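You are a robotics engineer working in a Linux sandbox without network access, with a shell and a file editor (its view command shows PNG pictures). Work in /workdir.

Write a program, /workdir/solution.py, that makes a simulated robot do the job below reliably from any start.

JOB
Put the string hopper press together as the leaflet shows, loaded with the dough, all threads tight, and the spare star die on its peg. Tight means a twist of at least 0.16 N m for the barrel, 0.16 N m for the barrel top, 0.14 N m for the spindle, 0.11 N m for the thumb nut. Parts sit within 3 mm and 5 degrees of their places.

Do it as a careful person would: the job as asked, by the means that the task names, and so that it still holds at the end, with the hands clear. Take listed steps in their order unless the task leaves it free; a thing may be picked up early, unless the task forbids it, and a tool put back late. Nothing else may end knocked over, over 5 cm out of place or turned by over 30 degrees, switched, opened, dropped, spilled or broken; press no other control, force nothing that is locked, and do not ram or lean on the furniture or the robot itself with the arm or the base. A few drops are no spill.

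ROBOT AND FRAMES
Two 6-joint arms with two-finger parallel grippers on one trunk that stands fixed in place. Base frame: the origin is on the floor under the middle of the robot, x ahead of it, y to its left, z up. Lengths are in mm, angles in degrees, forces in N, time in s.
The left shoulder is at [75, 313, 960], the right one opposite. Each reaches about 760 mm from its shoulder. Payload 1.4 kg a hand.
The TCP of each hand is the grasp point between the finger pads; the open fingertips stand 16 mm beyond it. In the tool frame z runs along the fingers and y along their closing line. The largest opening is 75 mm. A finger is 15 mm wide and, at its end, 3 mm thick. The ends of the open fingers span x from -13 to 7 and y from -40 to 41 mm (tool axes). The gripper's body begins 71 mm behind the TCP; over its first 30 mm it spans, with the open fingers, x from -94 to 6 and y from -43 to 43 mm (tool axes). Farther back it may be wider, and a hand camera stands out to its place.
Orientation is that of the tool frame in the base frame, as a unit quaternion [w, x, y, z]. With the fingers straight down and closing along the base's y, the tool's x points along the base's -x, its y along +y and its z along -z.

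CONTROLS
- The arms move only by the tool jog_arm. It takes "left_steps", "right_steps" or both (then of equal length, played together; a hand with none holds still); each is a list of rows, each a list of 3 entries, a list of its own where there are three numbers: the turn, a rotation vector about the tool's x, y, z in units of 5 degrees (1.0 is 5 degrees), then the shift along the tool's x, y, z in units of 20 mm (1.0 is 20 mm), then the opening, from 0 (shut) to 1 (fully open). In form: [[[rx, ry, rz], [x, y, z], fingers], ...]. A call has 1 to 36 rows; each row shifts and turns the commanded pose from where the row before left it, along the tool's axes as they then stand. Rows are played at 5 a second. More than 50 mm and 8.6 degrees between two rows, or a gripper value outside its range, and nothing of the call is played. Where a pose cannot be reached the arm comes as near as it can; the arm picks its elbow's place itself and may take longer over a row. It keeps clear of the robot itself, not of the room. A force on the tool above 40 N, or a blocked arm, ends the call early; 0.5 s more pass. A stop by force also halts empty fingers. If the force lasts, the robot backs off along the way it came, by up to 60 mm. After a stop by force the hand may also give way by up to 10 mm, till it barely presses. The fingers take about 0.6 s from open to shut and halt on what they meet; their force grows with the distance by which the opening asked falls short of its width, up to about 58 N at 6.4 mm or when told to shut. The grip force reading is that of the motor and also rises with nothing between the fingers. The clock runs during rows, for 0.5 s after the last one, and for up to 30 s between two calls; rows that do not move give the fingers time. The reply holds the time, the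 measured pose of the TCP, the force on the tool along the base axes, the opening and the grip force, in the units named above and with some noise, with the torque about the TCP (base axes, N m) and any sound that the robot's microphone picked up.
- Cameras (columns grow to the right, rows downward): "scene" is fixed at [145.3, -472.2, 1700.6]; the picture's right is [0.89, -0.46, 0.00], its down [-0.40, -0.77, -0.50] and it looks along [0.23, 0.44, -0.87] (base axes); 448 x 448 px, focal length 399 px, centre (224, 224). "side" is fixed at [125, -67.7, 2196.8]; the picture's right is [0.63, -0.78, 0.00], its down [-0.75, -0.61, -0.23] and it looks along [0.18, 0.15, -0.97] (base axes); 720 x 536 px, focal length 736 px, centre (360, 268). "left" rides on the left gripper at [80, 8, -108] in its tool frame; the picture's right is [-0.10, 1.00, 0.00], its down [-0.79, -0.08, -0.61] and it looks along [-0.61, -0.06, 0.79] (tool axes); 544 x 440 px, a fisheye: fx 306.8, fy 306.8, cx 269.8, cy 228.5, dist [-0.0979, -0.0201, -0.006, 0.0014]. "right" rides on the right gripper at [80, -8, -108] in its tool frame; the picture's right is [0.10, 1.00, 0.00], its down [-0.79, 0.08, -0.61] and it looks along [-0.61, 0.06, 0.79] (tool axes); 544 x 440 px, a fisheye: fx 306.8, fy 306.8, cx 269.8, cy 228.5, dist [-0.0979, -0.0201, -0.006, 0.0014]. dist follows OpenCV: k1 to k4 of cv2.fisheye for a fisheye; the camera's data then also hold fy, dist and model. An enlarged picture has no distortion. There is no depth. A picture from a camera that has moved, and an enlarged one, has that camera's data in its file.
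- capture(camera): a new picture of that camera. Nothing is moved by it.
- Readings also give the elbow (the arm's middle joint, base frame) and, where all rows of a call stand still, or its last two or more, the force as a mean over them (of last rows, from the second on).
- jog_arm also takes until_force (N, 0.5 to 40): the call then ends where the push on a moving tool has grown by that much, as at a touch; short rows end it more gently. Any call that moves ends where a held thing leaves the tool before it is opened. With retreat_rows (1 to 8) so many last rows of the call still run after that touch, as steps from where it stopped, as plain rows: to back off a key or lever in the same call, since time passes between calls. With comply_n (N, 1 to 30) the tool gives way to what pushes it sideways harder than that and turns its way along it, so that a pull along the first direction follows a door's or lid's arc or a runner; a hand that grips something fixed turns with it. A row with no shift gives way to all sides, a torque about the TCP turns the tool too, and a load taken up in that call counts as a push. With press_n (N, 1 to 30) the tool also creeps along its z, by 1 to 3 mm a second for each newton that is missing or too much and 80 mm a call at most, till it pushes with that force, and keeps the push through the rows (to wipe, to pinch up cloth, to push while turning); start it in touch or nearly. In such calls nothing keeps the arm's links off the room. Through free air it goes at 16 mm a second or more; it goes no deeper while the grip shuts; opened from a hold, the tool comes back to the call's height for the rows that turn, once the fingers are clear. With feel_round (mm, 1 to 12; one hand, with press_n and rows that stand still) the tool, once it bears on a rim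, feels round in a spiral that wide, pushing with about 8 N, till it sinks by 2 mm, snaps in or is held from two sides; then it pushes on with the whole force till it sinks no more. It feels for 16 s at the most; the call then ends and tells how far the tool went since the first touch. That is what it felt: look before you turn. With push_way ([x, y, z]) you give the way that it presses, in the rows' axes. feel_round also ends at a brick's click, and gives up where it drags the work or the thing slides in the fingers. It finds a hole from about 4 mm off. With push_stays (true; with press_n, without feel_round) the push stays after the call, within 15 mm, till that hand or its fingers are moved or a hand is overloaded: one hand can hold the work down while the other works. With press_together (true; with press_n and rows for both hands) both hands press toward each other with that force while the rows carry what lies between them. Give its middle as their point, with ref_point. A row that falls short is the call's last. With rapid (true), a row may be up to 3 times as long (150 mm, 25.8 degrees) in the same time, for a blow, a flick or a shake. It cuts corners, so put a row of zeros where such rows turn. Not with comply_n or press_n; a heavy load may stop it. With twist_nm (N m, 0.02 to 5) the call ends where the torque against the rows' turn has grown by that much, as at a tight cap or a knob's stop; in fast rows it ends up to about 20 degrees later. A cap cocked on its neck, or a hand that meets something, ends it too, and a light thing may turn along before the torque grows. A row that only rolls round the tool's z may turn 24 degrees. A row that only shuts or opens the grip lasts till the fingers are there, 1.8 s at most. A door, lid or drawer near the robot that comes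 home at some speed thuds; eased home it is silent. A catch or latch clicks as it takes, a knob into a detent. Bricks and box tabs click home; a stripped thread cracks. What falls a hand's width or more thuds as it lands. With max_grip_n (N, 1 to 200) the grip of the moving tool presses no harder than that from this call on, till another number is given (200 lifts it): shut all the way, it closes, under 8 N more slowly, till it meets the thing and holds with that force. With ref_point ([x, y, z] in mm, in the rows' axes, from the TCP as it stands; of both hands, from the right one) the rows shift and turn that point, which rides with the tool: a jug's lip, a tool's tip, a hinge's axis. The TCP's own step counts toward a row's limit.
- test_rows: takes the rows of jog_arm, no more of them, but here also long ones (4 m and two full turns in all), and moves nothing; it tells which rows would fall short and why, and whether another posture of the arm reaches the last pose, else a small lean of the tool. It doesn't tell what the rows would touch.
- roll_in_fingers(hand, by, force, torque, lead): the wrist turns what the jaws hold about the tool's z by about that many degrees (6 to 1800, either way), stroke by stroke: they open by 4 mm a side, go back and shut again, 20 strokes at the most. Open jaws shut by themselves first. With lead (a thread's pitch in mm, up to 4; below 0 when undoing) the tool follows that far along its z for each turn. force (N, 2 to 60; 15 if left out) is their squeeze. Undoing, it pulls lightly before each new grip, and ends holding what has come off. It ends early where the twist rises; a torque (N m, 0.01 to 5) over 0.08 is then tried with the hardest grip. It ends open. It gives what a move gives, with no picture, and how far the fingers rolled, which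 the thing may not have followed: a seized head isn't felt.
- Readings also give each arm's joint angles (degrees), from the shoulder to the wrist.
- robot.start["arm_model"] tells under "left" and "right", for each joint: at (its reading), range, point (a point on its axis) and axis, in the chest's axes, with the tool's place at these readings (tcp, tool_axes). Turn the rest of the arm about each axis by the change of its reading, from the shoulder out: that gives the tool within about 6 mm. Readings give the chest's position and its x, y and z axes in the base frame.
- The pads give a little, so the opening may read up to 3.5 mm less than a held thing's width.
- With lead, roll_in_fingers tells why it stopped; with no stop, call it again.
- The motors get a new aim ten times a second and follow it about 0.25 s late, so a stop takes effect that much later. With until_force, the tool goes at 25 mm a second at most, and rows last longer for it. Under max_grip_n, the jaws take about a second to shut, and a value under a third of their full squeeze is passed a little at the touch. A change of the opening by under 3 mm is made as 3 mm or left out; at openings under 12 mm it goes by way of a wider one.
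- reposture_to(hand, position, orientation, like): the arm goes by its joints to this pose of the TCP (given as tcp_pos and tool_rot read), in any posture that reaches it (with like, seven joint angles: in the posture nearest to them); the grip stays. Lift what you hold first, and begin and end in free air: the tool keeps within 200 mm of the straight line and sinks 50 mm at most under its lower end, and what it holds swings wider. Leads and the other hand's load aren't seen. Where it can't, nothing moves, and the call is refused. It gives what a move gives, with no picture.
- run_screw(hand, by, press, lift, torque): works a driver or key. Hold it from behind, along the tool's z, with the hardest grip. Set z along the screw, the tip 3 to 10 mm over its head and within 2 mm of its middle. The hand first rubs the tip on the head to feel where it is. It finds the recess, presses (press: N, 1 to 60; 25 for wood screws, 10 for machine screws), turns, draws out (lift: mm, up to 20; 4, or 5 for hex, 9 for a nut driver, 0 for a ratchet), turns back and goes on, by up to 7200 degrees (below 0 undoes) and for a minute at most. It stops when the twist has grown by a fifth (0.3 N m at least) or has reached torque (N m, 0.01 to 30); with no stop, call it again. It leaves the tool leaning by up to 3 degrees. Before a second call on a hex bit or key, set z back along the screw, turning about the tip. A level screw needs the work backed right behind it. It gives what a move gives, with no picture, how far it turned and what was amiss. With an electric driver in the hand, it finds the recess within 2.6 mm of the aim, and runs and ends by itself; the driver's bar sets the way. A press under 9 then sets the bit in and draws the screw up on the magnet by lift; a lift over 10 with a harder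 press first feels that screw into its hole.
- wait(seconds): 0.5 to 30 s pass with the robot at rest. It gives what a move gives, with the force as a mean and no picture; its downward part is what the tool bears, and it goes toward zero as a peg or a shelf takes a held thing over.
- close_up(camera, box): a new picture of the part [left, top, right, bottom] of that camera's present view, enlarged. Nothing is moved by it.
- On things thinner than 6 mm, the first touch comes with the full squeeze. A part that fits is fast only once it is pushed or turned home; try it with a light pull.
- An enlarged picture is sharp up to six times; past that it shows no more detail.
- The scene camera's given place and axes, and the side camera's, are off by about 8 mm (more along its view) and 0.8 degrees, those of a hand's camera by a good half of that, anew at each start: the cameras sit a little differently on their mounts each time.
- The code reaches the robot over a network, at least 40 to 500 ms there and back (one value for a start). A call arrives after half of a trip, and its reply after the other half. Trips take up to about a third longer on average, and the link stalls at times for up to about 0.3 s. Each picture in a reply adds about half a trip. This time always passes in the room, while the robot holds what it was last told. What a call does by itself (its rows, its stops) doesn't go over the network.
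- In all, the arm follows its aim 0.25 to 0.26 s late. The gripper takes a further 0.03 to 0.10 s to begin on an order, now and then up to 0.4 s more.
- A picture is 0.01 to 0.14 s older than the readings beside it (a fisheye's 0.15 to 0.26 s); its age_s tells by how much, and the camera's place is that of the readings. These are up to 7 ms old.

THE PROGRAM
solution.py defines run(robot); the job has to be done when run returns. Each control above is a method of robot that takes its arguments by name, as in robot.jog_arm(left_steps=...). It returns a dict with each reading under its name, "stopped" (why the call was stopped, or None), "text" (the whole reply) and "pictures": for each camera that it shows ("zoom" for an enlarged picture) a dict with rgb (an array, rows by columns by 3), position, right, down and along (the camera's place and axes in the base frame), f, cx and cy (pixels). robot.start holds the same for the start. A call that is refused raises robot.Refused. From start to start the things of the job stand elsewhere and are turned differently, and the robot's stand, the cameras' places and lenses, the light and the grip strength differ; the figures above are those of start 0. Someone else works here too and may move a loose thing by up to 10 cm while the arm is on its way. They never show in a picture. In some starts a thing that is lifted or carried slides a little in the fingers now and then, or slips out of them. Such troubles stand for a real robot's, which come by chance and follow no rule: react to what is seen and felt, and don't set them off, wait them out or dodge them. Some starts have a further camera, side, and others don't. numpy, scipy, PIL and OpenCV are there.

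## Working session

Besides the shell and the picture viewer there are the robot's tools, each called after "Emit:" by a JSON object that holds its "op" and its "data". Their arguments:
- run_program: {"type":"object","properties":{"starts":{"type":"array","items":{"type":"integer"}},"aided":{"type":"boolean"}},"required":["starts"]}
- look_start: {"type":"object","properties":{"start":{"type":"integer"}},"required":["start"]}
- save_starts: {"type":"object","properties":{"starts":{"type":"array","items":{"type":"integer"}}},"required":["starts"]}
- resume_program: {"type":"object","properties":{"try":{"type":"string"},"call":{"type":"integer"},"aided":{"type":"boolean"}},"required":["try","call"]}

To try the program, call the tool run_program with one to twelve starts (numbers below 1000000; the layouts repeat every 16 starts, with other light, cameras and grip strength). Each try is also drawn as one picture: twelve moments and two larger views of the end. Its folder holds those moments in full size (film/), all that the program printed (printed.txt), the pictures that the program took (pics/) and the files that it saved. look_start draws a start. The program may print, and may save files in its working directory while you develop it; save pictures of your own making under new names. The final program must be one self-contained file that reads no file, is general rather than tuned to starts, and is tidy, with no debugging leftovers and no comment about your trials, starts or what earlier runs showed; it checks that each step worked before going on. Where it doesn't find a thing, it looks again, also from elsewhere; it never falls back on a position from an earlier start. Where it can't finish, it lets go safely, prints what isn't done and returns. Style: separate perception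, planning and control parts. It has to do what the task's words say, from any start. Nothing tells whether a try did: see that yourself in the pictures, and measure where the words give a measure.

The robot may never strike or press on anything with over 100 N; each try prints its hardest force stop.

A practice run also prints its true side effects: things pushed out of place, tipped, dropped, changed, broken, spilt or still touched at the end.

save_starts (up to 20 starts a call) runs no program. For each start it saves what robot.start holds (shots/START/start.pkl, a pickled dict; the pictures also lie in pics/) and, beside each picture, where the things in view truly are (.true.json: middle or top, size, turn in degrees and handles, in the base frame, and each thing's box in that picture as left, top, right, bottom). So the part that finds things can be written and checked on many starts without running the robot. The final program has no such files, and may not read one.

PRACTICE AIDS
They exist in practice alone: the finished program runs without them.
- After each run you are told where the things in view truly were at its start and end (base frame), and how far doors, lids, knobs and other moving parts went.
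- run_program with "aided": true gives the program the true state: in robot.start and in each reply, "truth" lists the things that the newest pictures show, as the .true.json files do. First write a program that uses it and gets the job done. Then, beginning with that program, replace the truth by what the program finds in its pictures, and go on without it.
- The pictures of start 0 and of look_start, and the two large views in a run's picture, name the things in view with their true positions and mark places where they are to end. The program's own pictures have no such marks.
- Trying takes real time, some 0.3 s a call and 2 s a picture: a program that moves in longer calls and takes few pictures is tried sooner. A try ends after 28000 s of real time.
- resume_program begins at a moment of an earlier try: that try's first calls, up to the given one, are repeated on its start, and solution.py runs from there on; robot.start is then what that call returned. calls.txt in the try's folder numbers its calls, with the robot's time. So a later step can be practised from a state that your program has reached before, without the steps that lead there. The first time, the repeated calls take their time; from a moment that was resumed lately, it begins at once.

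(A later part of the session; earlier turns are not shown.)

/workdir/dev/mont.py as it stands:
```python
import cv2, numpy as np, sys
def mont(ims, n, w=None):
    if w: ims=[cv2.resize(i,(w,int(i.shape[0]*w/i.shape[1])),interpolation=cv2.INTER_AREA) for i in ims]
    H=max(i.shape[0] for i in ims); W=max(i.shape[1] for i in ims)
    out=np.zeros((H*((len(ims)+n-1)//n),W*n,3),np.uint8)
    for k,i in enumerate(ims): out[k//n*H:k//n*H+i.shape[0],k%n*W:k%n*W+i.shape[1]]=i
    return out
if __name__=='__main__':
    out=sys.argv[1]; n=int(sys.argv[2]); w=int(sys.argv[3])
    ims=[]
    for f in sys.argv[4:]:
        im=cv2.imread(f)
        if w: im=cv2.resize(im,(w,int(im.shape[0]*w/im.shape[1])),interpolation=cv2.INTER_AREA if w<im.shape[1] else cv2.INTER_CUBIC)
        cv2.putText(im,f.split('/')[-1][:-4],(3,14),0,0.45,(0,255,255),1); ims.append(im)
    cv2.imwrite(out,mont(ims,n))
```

```bash
cd /workdir; for s in 11 10; do echo == $s; grep -E "WATCH|TROUBLE|TEXT|off_seat" runs/036_start$s/dev.log | cut -c1-200 | head -32; done
```

```text
== 11
[40] WATCH prepare None  None 
[56] WATCH draw_stand_near None  None 
[64] WATCH take star die  off [ 73. 379.] z 30 yaw -115 tilt 0 stand [421. 119.] 25 
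[66] WATCH bring star die  off [1. 4.] z 45 yaw 109 tilt 0 stand [421. 119.] 25 
[70] WATCH put_in star die  off [-1.  0.] z 23 yaw 108 tilt 1 stand [421. 119.] 25 
[72] WATCH place star die est z 19.8 off [-1.  0.] z 20 yaw 108 tilt 0 stand [421. 119.] 25 
[73] fit off_seat sup 1.00 d [-0.39  0.88 -0.03  0.19  0.01 -0.  ] sd [0.09 0.15 0.23 0.25 0.26 0.01]
[73] WATCH confirm star die est z 19.8 off [-1.  0.] z 20 yaw 108 tilt 0 stand [421. 119.] 25 
[73] WATCH fit star die est z 19.8 off [-1.  0.] z 20 yaw 108 tilt 0 stand [421. 119.] 25 
[82] WATCH take brass die  off [ -7. 236.] z 29 yaw -115 tilt 0 stand [421. 119.] 25 
[84] WATCH bring brass die  off [-1.  1.] z 98 yaw -150 tilt 0 stand [421. 119.] 25 
[90] WATCH put_in brass die  off [ 0. -1.] z 84 yaw -150 tilt 0 stand [421. 119.] 25 
[92] WATCH place brass die est z 79.0 off [ 0. -1.] z 79 yaw -150 tilt 0 stand [421. 119.] 25 
[93] fit off_seat sup 0.99 d [-0.84  0.62  2.02 -0.02  0.03  0.  ] sd [0.14 0.1  0.32 0.4  0.42 0.01]
[93] TROUBLE confirm brass die the brass die is not in its seat ([421.0, 118.0, 800.0], [799.0, 802.0], -125.0, 0)
[96] WATCH step_back None  None 
[102] WATCH locate brass die  off [ 0. -1.] z 79 yaw -150 tilt 0 stand [421. 119.] 25 
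[105] TROUBLE take brass die the brass die is not where it was ([421.0, 118.0, 800.0], [799.0, 802.0], -125.0, 0)
[108] WATCH step_back None  None 
[115] WATCH locate brass die  off [ 0. -1.] z 79 yaw -150 tilt 0 stand [421. 119.] 25 
[118] TROUBLE take brass die the brass die is not where it was ([421.0, 118.0, 800.0], [799.0, 802.0], -125.0, 0)
[121] WATCH step_back None  None 
[128] WATCH locate brass die  off [ 0. -1.] z 79 yaw -150 tilt 0 stand [421. 119.] 25 
[131] TROUBLE take brass die the brass die is not where it was ([421.0, 118.0, 800.0], [799.0, 802.0], -125.0, 0)
[134] WATCH step_back None  None 
[139] WATCH locate brass die  off [ 0. -1.] z 79 yaw -150 tilt 0 stand [421. 119.] 25 
[139] TROUBLE take brass die the brass die cannot be reached ([421.0, 118.0, 800.0], [799.0, 802.0], -125.0, 0)
[142] WATCH step_back None  None 
[142] TROUBLE take brass die the brass die cannot be reached ([421.0, 118.0, 800.0], [799.0, 802.0], -125.0, 0)
[142] TROUBLE fit brass die the brass die cannot be reached ([421.0, 118.0, 800.0], [799.0, 802.0], -125.0, 0)
[144] WATCH step_back None  None 
== 10
[36] WATCH prepare None  None 
[46] WATCH draw_stand_near None  None 
[54] WATCH take star die  off [-30. 244.] z 30 yaw 38 tilt 0 stand [389. -55.] -128 
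[57] TROUBLE bring star die the stand is not to be seen ([426.0, 29.0, 766.0], [764.0, 768.0], -62.0, 1)
[57] TROUBLE place star die the stand is not to be seen ([426.0, 29.0, 766.0], [764.0, 768.0], -62.0, 1)
[59] WATCH step_back None  None 
[62] TROUBLE bring star die the stand is not to be seen ([423.0, 35.0, 760.0], [758.0, 762.0], -46.0, 1)
[62] TROUBLE place star die the stand is not to be seen ([423.0, 35.0, 760.0], [758.0, 762.0], -46.0, 1)
[64] WATCH step_back None  None 
[67] TROUBLE bring star die the stand is not to be seen ([428.0, 33.0, 765.0], [763.0, 767.0], -31.0, 1)
[67] TROUBLE place star die the stand is not to be seen ([428.0, 33.0, 765.0], [763.0, 767.0], -31.0, 1)
[69] WATCH step_back None  None 
[72] WATCH bring star die  off [-15.  18.] z 45 yaw 112 tilt 0 stand [389. -55.] -128 
[106] WATCH put_in star die  off [-0.  0.] z 23 yaw 120 tilt 1 stand [389. -55.] -128 
[108] WATCH place star die est z 19.8 off [-0.  0.] z 20 yaw 120 tilt 0 stand [389. -55.] -128 
[109] fit off_seat sup 0.99 d [-0.75 -0.03  0.63 -0.16 -0.08 -0.  ] sd [0.08 0.15 0.22 0.24 0.24 0.01]
[109] WATCH confirm star die est z 19.8 off [-0.  0.] z 20 yaw 120 tilt 0 stand [389. -55.] -128 
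[109] WATCH fit star die est z 19.8 off [-0.  0.] z 20 yaw 120 tilt 0 stand [389. -55.] -128 
[120] WATCH take brass die  off [ 24. 210.] z 31 yaw 38 tilt 0 stand [389. -55.] -128 
[122] WATCH bring brass die  off [ 0. -1.] z 101 yaw 12 tilt 1 stand [389. -55.] -128 
[200] TROUBLE put_in brass die the brass die does not go in ([390.0, -56.0, 804.0], [802.0, 807.0], -116.0, 1)
[200] TROUBLE place brass die the brass die does not go in ([390.0, -56.0, 804.0], [802.0, 807.0], -116.0, 1)
[202] WATCH step_back None  None 
[204] WATCH bring brass die  off [0. 1.] z 94 yaw 27 tilt 0 stand [389. -55.] -128 
[221] WATCH put_in brass die  off [ 0. -0.] z 82 yaw 27 tilt 1 stand [389. -55.] -128 
[223] WATCH place brass die est z 79.0 off [ 0. -0.] z 79 yaw 27 tilt 0 stand [389. -55.] -128 
[224] fit off_seat sup 0.98 d [-0.72  1.18  1.75 -0.53 -0.07  0.  ] sd [0.19 0.16 0.35 0.32 0.3  0.01]
[224] TROUBLE confirm brass die the brass die is not in its seat ([389.0, -55.0, 800.0], [799.0, 802.0], -101.0, 0)
[227] WATCH step_back None  None 
[229] WATCH locate brass die  off [ 0. -0.] z 79 yaw 27 tilt 0 stand [389. -55.] -128 
[232] TROUBLE take brass die the brass die is not where it was ([389.0, -55.0, 800.0], [799.0, 802.0], -101.0, 0)
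[235] WATCH step_back None  None 
```

```bash
cd /workdir; python3 dev/mont.py /tmp/m.jpg 3 600 runs/036_start11/v0093.jpg runs/036_start10/v0224.jpg runs/036_start10/v0056.jpg runs/036_start10/v0057.jpg runs/036_start10/v0072.jpg runs/036_start10/v0046.jpg; grep -E '^\[(4[0-9]|5[4-9]|7[0-9])\]' runs/036_start10/dev.log | cut -c1-210
```

```text
[40] r set_gap<grip t69 tip [561.6 -62.7 791.1] lag [ 0.14  0.69  0.08 -0.29  0.43 -0.44] gap 54.0 47.0 f [3.3 1.  1.9] m [0.15, 0.2, 0.0]
[41] r follow<slide t74 tip [415.6 -53.4 791.8] lag [ 1.82 -1.77  1.04  5.49 -2.78 -1.51] gap 52.8 53.2 f [12.6  3.6 -6.4] m [0.3, 0.15, -0.29]
[42] r follow<slide t77 tip [368.1 -52.6 792.1] lag [ 1.62 -1.52  0.55  5.87 -4.08 -1.68] gap 52.8 52.7 f [ 9.2  2.8 -6.7] m [0.07, -0.07, -0.44]
[43] r relax<draw_stand_near t78 tip [370.8 -54.4 791.6] lag [ 0.24 -0.08 -0.15  0.51 -0.5  -0.08] gap 52.8 53.1 f [ 1.2 -0.6  2.9] m [0.21, 0.05, 0.08]
[44] r set_gap<draw_stand_near t79 tip [370.6 -54.3 791.7] lag [ 0.21 -0.06 -0.16  0.49 -0.48  0.  ] gap 74.9 0.1 f [ 3.3  2.7 -0.3] m [-0.04, -0.03, -0.03]
[45] r follow<slide t81 tip [353.2 -58.9 827.8] lag [ 0.21 -0.69  0.22  0.44  0.41  0.56] gap 74.9 0.1 f [ 3.9  2.4 -1.7] m [0.04, -0.04, 0.1]
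[46] fit fix_hand sup 0.57 d [-1.44  2.65  1.08  0.04 -0.19 -1.03] sd [0.24 0.16 0.15 0.11 0.11 0.3 ]
[46] WATCH draw_stand_near None  None 
[46] CHECKPOINT cp0046_draw_stand_near_ 46 real 78s
[47] r follow<travel t85 tip [ 305.3 -413.1  946.5] lag [-0.27 -0.26 -1.    0.85 -0.4  -0.56] gap 74.9 0.0 f [ 2.3  0.1 -1.2] m [-0.04, 0.0, -0.01]
[48] l follow<travel t88 tip [412.9 263.1 757.4] lag [ 0.18  0.56  0.71 -0.68 -0.25 -0.08] gap 69.1 0.1 f [0.7 0.4 2.8] m [-0.01, 0.04, 0.0]
[49] fit fix_part sup 0.96 d [-4.23 -7.18 -2.06  0.42  0.27  0.  ] sd [0.09 0.03 0.14 0.15 0.14 0.01]
[54] l follow<slide t96 tip [407.8 255.4 743.8] lag [ 0.02 -0.94 -0.6   0.51  0.01  0.02] gap 46.1 15.7 f [ 0.9 -0.5 -4. ] m [0.04, -0.1, -0.02]
[54] WATCH take star die  off [-30. 244.] z 30 yaw 38 tilt 0 stand [389. -55.] -128 
[54] CHECKPOINT cp0054_take_die 54 real 91s
[55] l follow<travel t100 tip [417.7  22.4 756.7] lag [-0.09  0.55  0.63 -0.34  0.44  0.2 ] gap 46.1 15.5 f [ 0.9 -0.9  1.8] m [0.0, 0.07, -0.04]
[56] fit fit_hold sup 0.98 d [ 0.2   0.14  0.07  0.29  0.22 -0.17] sd [0.26 0.1  0.3  0.28 0.3  1.92]
[56] fit fix_hand sup 0.11 d [ 1.58 -2.16  0.34 -0.02 -0.04 -0.31] sd [0.92 0.28 1.13 0.34 0.28 0.47]
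[56] fit fix_hand sup 0.14 d [ 6.09 -7.41  0.1  -0.02 -0.01 -2.84] sd [0.57 0.26 0.93 0.32 0.28 0.47]
[57] TROUBLE bring star die the stand is not to be seen ([426.0, 29.0, 766.0], [764.0, 768.0], -62.0, 1)
[57] TROUBLE place star die the stand is not to be seen ([426.0, 29.0, 766.0], [764.0, 768.0], -62.0, 1)
[58] l relax<step_back t105 tip [417.3  22.6 756.9] lag [ 0.02 -0.06 -0.07 -0.09  0.06  0.12] gap 46.1 15.9 f [-3.2  2.6  0.3] m [-0.04, -0.05, 0.01]
[59] l follow<slide t107 tip [415.7  23.7 758.5] lag [ 0.01 -1.13 -0.53  0.44 -0.02 -0.14] gap 46.1 15.4 f [ 2.4 -2.  -3.3] m [-0.04, -0.02, 0.03]
[59] WATCH step_back None  None 
[70] l follow<travel t128 tip [419.   26.7 757.9] lag [ 0.1   0.68 -0.37  0.3   0.14  0.44] gap 46.1 15.9 f [-2.5  2.3  0.5] m [-0.05, 0.01, -0.07]
[71] fit fit_hold sup 0.98 d [ 0.1   0.27 -0.    0.09  0.24 -0.12] sd [0.12 0.22 0.27 0.26 0.24 1.92]
[71] fit fix_hand sup 0.13 d [-0.36  4.48  0.89 -0.11  0.04  0.29] sd [0.32 0.26 0.3  0.11 0.27 0.32]
[71] fit fix_hand sup 0.18 d [ -0.96 -12.12   0.08  -0.09   0.09  -0.84] sd [0.32 0.27 0.51 0.15 0.21 0.2 ]
[72] fit fix_hand sup 0.98 d [-3.74 -5.52  0.62  0.38  0.44  0.02] sd [0.11 0.15 0.16 0.1  0.09 0.13]
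[72] WATCH bring star die  off [-15.  18.] z 45 yaw 112 tilt 0 stand [389. -55.] -128 
[73] l follow<slide t135 tip [438.5   8.3 747.2] lag [ 0.27  0.58 -0.47  0.28  0.11  0.24] gap 46.1 16.2 f [-2.3  2.4  0.6] m [-0.03, 0.0, -0.04]
[74] l settle<line_up t136 tip [435.9   9.1 744.5] lag [ 0.04 -0.22 -0.48  0.09 -0.22 -0.09] gap 46.1 15.9 f [-4.4  3.6 -0.1] m [0.0, -0.04, 0.02]
[75] l settle<line_up t137 tip [439.    6.1 745. ] lag [ 0.07 -0.1  -0.62  0.14 -0.24 -0.06] gap 46.1 15.6 f [-3.6  2.   0.5] m [0.0, 0.0, -0.08]
[76] l settle<line_up t138 tip [438.4   7.3 745.6] lag [ 0.14 -0.16 -0.35  0.1  -0.04 -0.02] gap 46.1 15.9 f [-8.   6.5 -0.4] m [-0.08, -0.01, -0.03]
[77] l settle<line_up t139 tip [435.9   6.4 746.4] lag [ 0.03 -0.02 -0.45  0.1  -0.14 -0.05] gap 46.1 15.6 f [ 1.5  0.3 -1.2] m [0.01, 0.01, -0.09]
[78] l settle<line_up t140 tip [438.3   5.5 747.1] lag [ 0.07 -0.09 -0.14 -0.34  0.53  0.02] gap 46.1 15.9 f [ 0.2 -0.5 -1.2] m [-0.04, 0.02, -0.03]
[79] l settle<line_up t142 tip [437.6   8.  747.1] lag [ 0.17 -0.1  -0.12  0.13  0.34 -0.09] gap 46.1 15.8 f [-2.3  1.3 -0.2] m [-0.05, 0.03, 0.0][ WARN:0@0.017] global loadsave.cpp:275 findDecoder imread_('runs/036_start10/v0057.jpg'): can't open/read file: check file path/integrity
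Traceback (most recent call last):
  File "/workdir/dev/mont.py", line 13, in <module>
    if w: im=cv2.resize(im,(w,int(im.shape[0]*w/im.shape[1])),interpolation=cv2.INTER_AREA if w<im.shape[1] else cv2.INTER_CUBIC)
                                  ^^^^^^^^
AttributeError: 'NoneType' object has no attribute 'shape'
```

View /tmp/m.jpg

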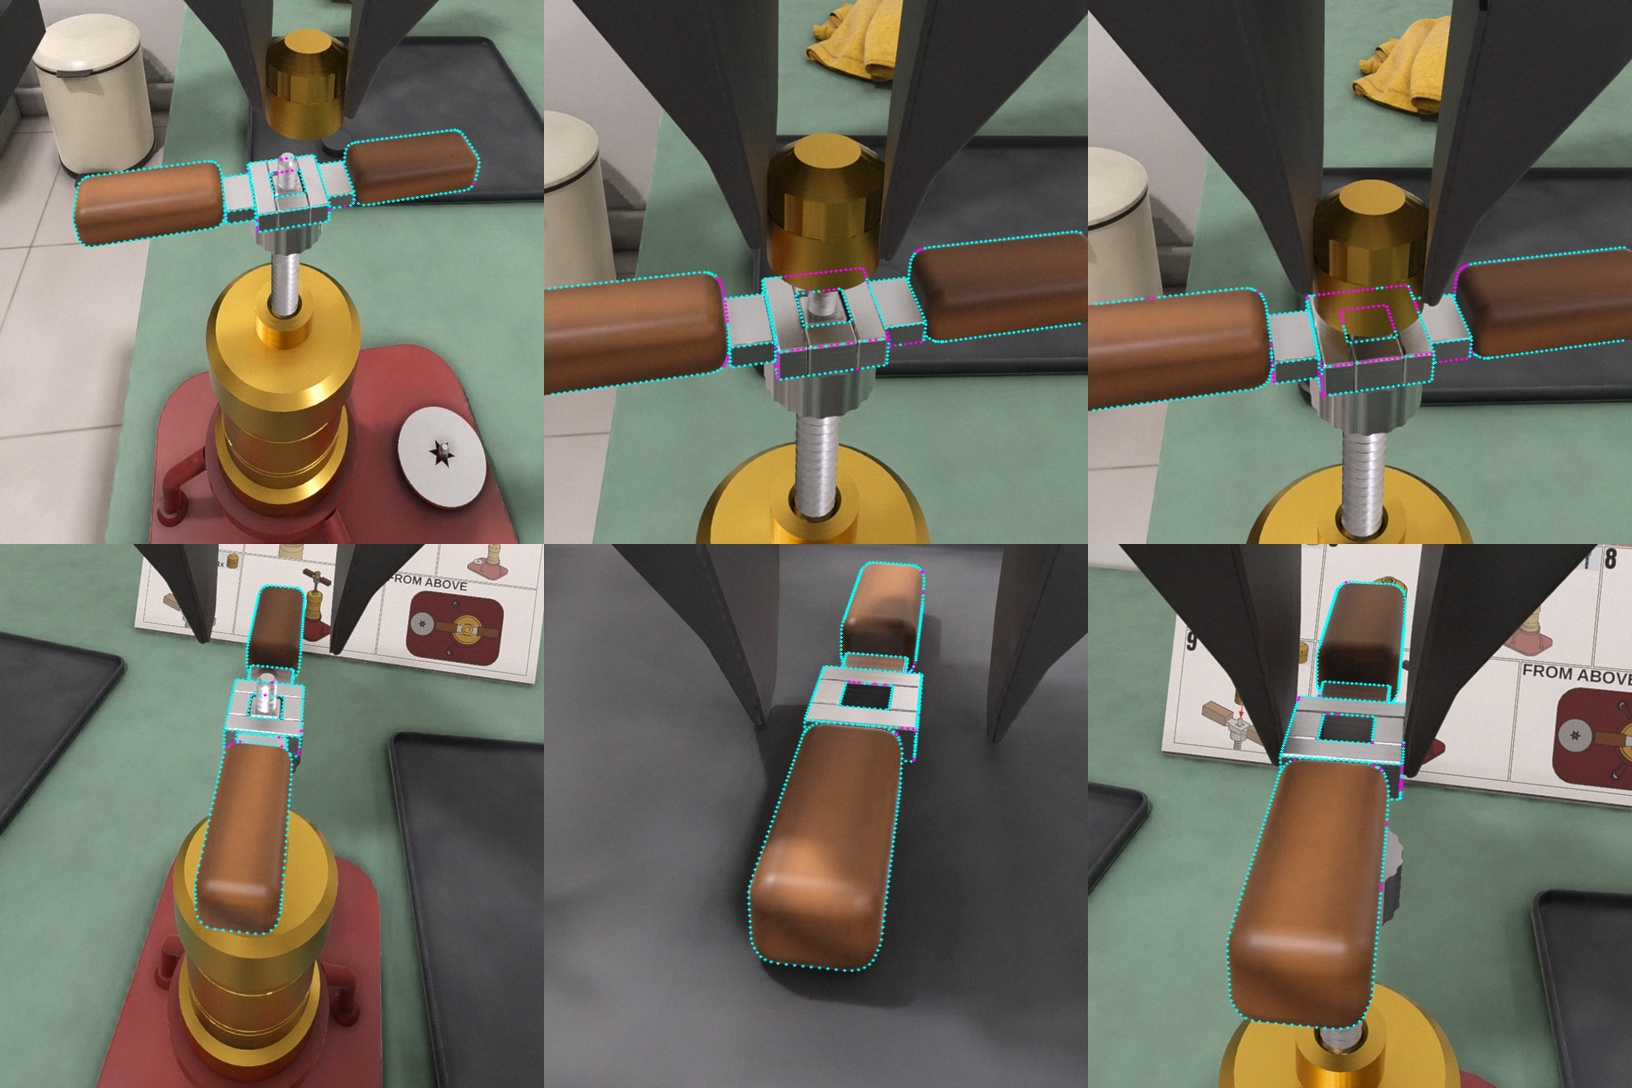

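```bash
cd /workdir; python3 dev/mont.py /tmp/m.jpg 3 544 runs/036_start11/v0093.jpg runs/036_start10/v0224.jpg runs/036_start10/v0046.jpg runs/036_start10/v0056.jpg runs/036_start10/v0072.jpg runs/036_start10/v0121.jpg 2>&1 | tail -1; ls runs/036_start10/v*.jpg | tr '\n' ' ' | sed 's/runs.036_start10.//g'; grep -E '^\[(12[0-9]|13[0-9]|14[0-9])\]' runs/036_start10/dev.log | cut -c1-190
```

```text
AttributeError: 'NoneType' object has no attribute 'shape'
v0004.jpg v0006.jpg v0008.jpg v0010.jpg v0012.jpg v0014.jpg v0021.jpg v0023.jpg v0025.jpg v0027.jpg v0029.jpg v0031.jpg v0038.jpg v0046.jpg v0049.jpg v0052.jpg v0056.jpg v0061.jpg v0066.jpg v0071.jpg v0072.jpg v0082.jpg v0086.jpg v0098.jpg v0104.jpg v0106.jpg v0109.jpg v0111.jpg v0118.jpg v0122.jpg v0128.jpg v0136.jpg v0139.jpg v0145.jpg v0148.jpg v0150.jpg v0157.jpg v0159.jpg v0161.jpg v0163.jpg v0170.jpg v0174.jpg v0180.jpg v0182.jpg v0190.jpg v0192.jpg v0197.jpg v0199.jpg v0204.jpg v0206.jpg v0208.jpg v0219.jpg v0221.jpg v0224.jpg v0232.jpg v0241.jpg v0250.jpg v0259.jpg [120] l follow<slide t196 tip [408.4 153.9 749.3] lag [ 0.18 -1.11 -0.29  0.24 -0.05 -0.06] gap 45.8 15.6 f [ 0.1  0.2 -2.7] m [0.02, -0.11, 0.04]
[120] WATCH take brass die  off [ 24. 210.] z 31 yaw 38 tilt 0 stand [389. -55.] -128 
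[120] CHECKPOINT cp0120_take_die 120 real 230s
[121] l follow<travel t200 tip [384.4 -58.2 820.4] lag [ 0.13  0.96  0.09 -0.05  0.14 -0.11] gap 45.8 15.9 f [ 0.3 -0.2  1.8] m [0.06, 0.0, 0.01]
[122] fit fit_hold sup 1.00 d [ 0.11 -0.15 -2.26  0.22  0.32  0.02] sd [0.12 0.15 0.25 0.26 0.26 1.97]
[122] fit fix_hand sup 0.94 d [ 1.43 -1.33  0.56 -0.32  0.26  0.26] sd [0.06 0.1  0.14 0.06 0.05 0.06]
[122] WATCH bring brass die  off [ 0. -1.] z 101 yaw 12 tilt 1 stand [389. -55.] -128 
[123] l follow<slide t203 tip [385.6 -58.9 802.1] lag [ 0.05  0.02  0.61 -0.43 -0.   -0.13] gap 45.8 15.9 f [-6.9  7.4 -0.2] m [-0.07, -0.06, 0.05]
[124] l settle<line_up t204 tip [383.8 -57.4 802.6] lag [-0.01 -0.81 -0.15  0.31 -0.37 -0.  ] gap 45.8 16.1 f [ 0.7 -1.8 -1. ] m [0.05, -0.03, 0.06]
[125] l settle<line_up t204 tip [383.7 -57.3 803.5] lag [-0.04 -1.    0.02 -0.19 -0.12 -0.13] gap 45.8 15.6 f [-2.4  2.7 -2.7] m [0.01, -0.02, 0.03]
[126] l settle<line_up t206 tip [385.1 -58.3 803.6] lag [ 0.06 -0.03 -0.12 -0.08  0.08  0.15] gap 45.8 16.2 f [-0.7  0.9 -0.7] m [0.01, 0.01, 0.01]
[127] l settle<line_up t206 tip [383.8 -58.2 801.9] lag [-0.    0.16 -0.88  1.01 -0.31  0.09] gap 45.8 15.9 f [ 5.5 -6.   1.1] m [0.11, -0.05, 0.03]
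[128] fit fit_hold sup 0.99 d [ 0.06  0.02 -2.1   0.5   0.07 -0.07] sd [0.08 0.12 0.19 0.2  0.2  1.97]
[128] fit fix_hand sup 0.94 d [ 1.08  0.31  0.56 -0.1  -0.12  0.07] sd [0.08 0.09 0.1  0.05 0.05 0.08]
[129] l settle<line_up t208 tip [384.  -57.9 801.5] lag [ 0.11 -1.07  0.13 -0.12  0.57  0.01] gap 45.8 16.2 f [ 4.3 -3.4 -0.7] m [-0.04, 0.05, 0.03]
[130] l settle<line_up t209 tip [383.4 -58.5 801.4] lag [ 0.   -1.13  0.14 -0.11 -0.01  0.01] gap 45.8 15.7 f [ 5.3 -6.8 -0.5] m [0.04, 0.02, -0.02]
[131] l settle<line_up t210 tip [383.8 -57.8 801.7] lag [ 0.01 -0.76 -0.64  0.43  0.31  0.03] gap 45.8 15.7 f [ 6.  -7.2 -0.1] m [0.04, 0.07, 0.02]
[132] l settle<line_up t211 tip [383.5 -57.4 801.9] lag [-0.   -1.01 -0.48  0.19 -0.07 -0.08] gap 45.8 15.7 f [ 4.6 -5.3 -0.7] m [0.05, 0.03, 0.01]
[133] l settle<line_up t212 tip [385.1 -59.  802. ] lag [ 0.02 -1.04 -0.48  0.04 -0.04 -0.07] gap 45.8 15.8 f [ 1.6 -2.  -1.7] m [0.01, 0.0, 0.01]
[134] l settle<line_up t213 tip [383.9 -57.5 803.3] lag [ 0.05 -1.04 -0.5   0.17 -0.01 -0.04] gap 45.8 15.9 f [-0.6  1.3 -2.8] m [-0.04, -0.04, 0.04]
[135] l settle<line_up t214 tip [384.1 -57.9 800.6] lag [-0.03 -0.35 -0.19 -0.08 -0.01 -0.03] gap 45.8 16.2 f [-6.9  7.4 -0.8] m [-0.03, -0.07, -0.01]
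[136] fit fit_hold sup 0.97 d [ 0.1  -0.13 -2.32  0.23  0.24  0.01] sd [0.09 0.12 0.2  0.2  0.2  1.97]
[136] fit fix_hand sup 0.38 d [-0.86  0.57 -0.48  0.06  0.14 -0.03] sd [0.13 0.16 0.2  0.09 0.09 0.11]
[136] fit fix_hand sup 0.95 d [-1.43  1.89 -0.55  0.26  0.18 -0.13] sd [0.08 0.09 0.12 0.05 0.06 0.1 ]
[137] l settle<line_up t215 tip [382.1 -55.9 801.9] lag [-0.04 -0.92 -0.21  0.26 -0.11 -0.02] gap 45.8 16.2 f [-2.4  1.6 -2. ] m [-0.05, -0.05, 0.0]
[138] l settle<line_up t216 tip [383.5 -57.6 803.6] lag [-0.04 -1.08  0.08 -0.41 -0.07  0.07] gap 45.8 15.8 f [ 1.  -1.6 -1.8] m [-0.02, 0.05, 0.01]
[139] fit fit_hold sup 0.98 d [ 0.07 -0.09 -2.29  0.2   0.28  0.02] sd [0.09 0.12 0.19 0.2  0.2  1.97]
[139] fit fix_hand sup 0.94 d [ 1.22 -1.45  0.4  -0.11 -0.12  0.11] sd [0.07 0.08 0.1  0.04 0.05 0.07]
[140] l settle<line_up t218 tip [383.4 -59.1 802.2] lag [-0.01 -0.01 -0.62  0.35  0.08  0.03] gap 45.8 15.8 f [ 3.4 -4.6  0.9] m [0.01, -0.04, 0.0]
[141] l settle<line_up t219 tip [384.8 -58.9 804.1] lag [ 0.06  0.03 -0.25 -0.05  0.23 -0.04] gap 45.8 15.9 f [ 1.1 -0.8 -0.5] m [0.01, 0.01, 0.01]
[142] l settle<line_up t220 tip [382.5 -57.7 805.1] lag [ 0.01  0.01  0.09 -0.22 -0.25 -0.09] gap 45.8 16.2 f [ 0.8 -0.3  0.3] m [0.03, -0.06, 0.0]
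[143] l settle<line_up t221 tip [384.  -58.  803.5] lag [ 0.08 -0.17  0.08 -0.14  0.29 -0.02] gap 45.8 15.9 f [ 0.1 -1.2  0.2] m [0.03, 0.04, 0.03]
[144] l settle<line_up t222 tip [383.3 -58.4 803.8] lag [ 0.03 -0.03 -0.18  0.2  -0.38 -0.08] gap 45.8 16.3 f [-1.2  1.4 -0.5] m [0.0, -0.04, -0.01]
[145] fit fit_hold sup 1.00 d [ 0.07 -0.13 -2.37  0.26  0.26 -0.  ] sd [0.08 0.11 0.18 0.19 0.19 1.97]
[145] fit fix_hand sup 0.95 d [ 0.62 -0.54 -0.31 -0.09 -0.08  0.12] sd [0.07 0.08 0.11 0.04 0.05 0.07]
[146] l settle<line_up t223 tip [383.2 -58.7 804.2] lag [ 0.13 -0.14  0.04 -0.38  0.45  0.12] gap 45.8 16.3 f [-0.2 -0.4  0.1] m [0.01, 0.05, 0.02]
[147] l settle<line_up t224 tip [382.5 -59.2 804. ] lag [ 0.1  -0.14 -0.02  0.07 -0.23  0.08] gap 45.8 15.9 f [-0.8  0.9 -0.6] m [0.03, -0.03, 0.03]
[148] fit fit_hold sup 0.98 d [ 0.04 -0.1  -2.23  0.25  0.31  0.01] sd [0.09 0.12 0.19 0.19 0.19 1.97]
[148] fit fix_hand sup 0.95 d [ 0.2   0.12 -0.07 -0.05  0.04  0.03] sd [0.06 0.08 0.1  0.04 0.04 0.06]
[149] l sink<enter t227 tip [379.7 -60.6 801.5] lag [-0.15  0.95 -0.23  0.24 -0.19 -0.03] gap 45.8 16.2 f [-3.4  3.2  0.9] m [0.03, 0.01, -0.03]
```

```bash
cd /workdir; python3 dev/mont.py /tmp/m.jpg 3 544 runs/036_start11/v0093.jpg runs/036_start10/v0{224,046,056,072,122}.jpg 2>&1 | tail -1
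```

```text
(no output)
```

View /tmp/m.jpg

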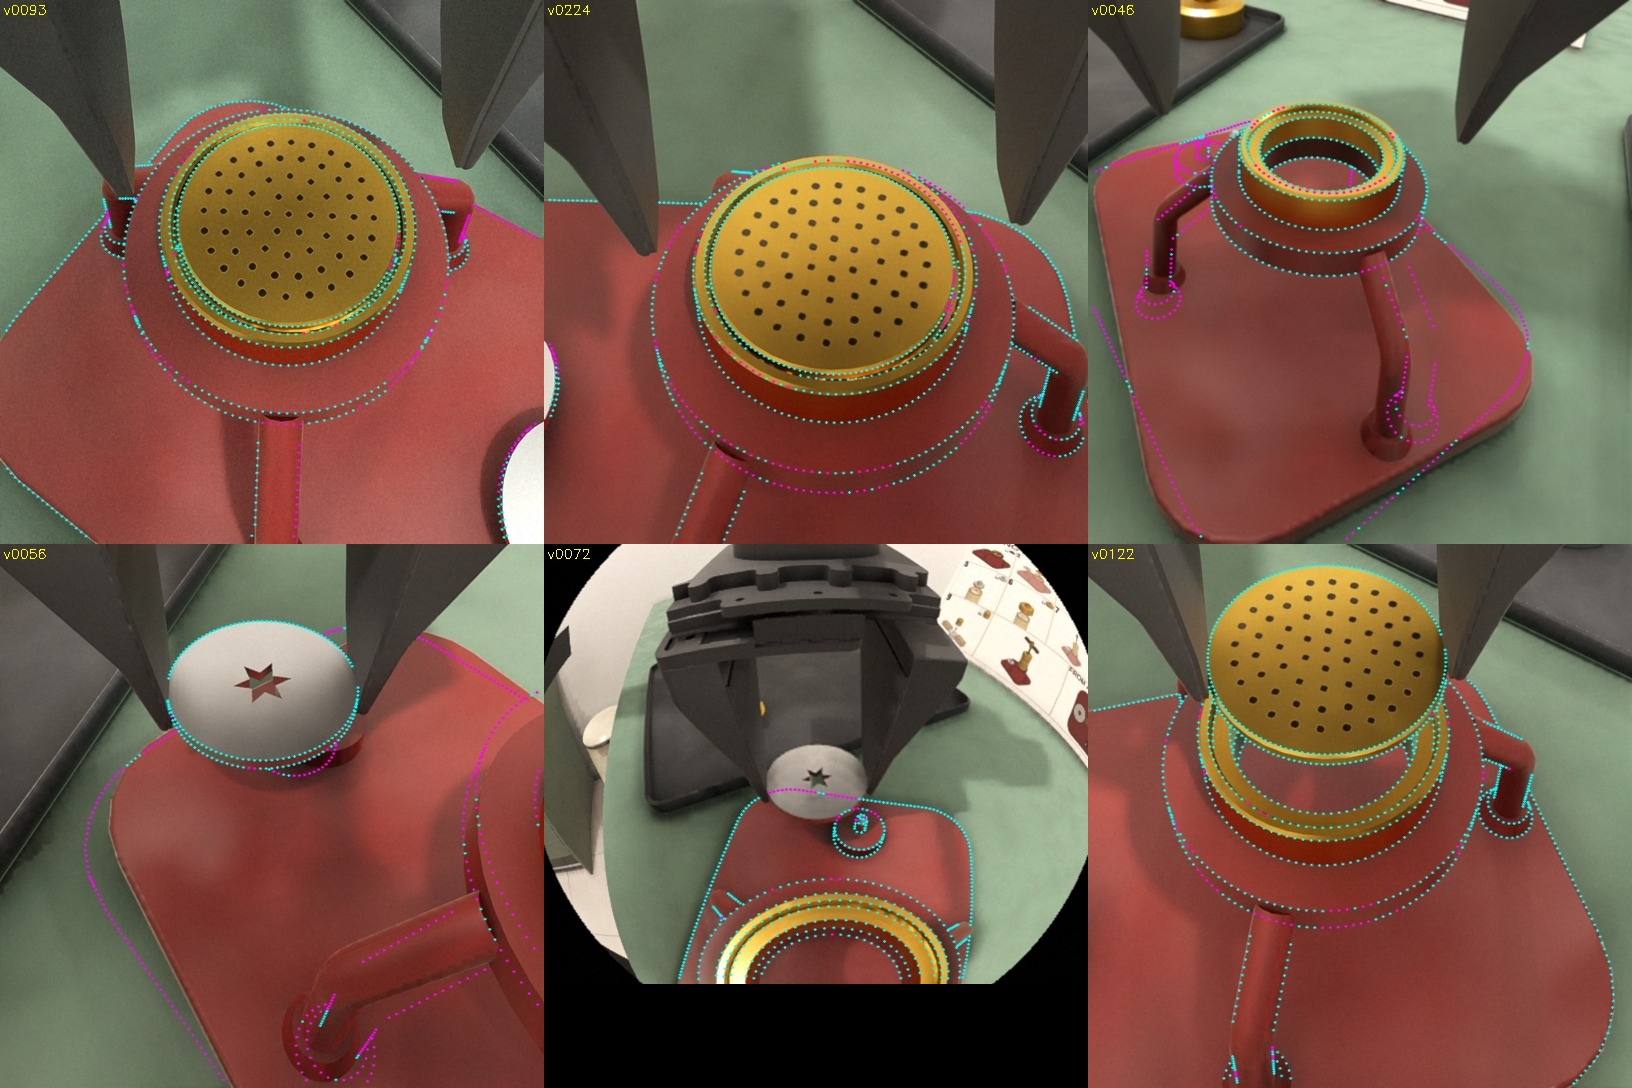

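```bash
cd /workdir; for r in 019 023 029 033 034 035; do echo -n "$r: "; grep -h "fit fix_hand" runs/${r}_start0/dev.log | awk '{print $5}' | sort -n | tr '\n' ' '; echo; done; echo hold; for r in 019 023 029 033 034; do grep -h "fit fit_hold" runs/${r}_start0/dev.log | awk '{print $5}' | sort -n | tr '\n' ' '; echo; done; echo height;  grep -h "fit fix_height" runs/03[345]_start0/dev.log | awk '{print $5}' | sort -n | tr '\n' ' '
```

```text
019: 0.69 0.70 0.84 0.90 0.91 0.91 0.91 0.95 0.96 0.97 0.98 1.00 
023: 0.35 0.83 0.89 0.90 0.96 
029: 0.84 0.85 0.86 0.87 0.87 0.88 0.88 0.89 0.90 0.92 0.92 0.93 0.95 0.96 
033: 0.92 0.92 0.92 0.93 0.93 0.94 0.94 0.94 0.96 
034: 0.69 0.72 0.89 0.94 0.94 0.95 0.96 0.96 0.96 
035: 0.75 0.75 0.78 0.81 0.87 0.90 0.94 
hold
0.78 0.96 0.96 0.97 0.97 0.98 0.98 0.99 0.99 0.99 
0.95 0.96 0.99 
0.73 0.76 0.79 0.80 0.90 0.93 0.94 0.94 0.94 0.94 0.95 
0.90 0.92 0.93 0.94 
0.69 0.69 0.69 0.71 0.72 0.72 0.73 0.79 0.80 0.93 0.95 0.96 
height
0.86 0.89 0.91 0.91 0.92 0.92 0.95 0.95 0.96 0.97 0.98 0.98 
```

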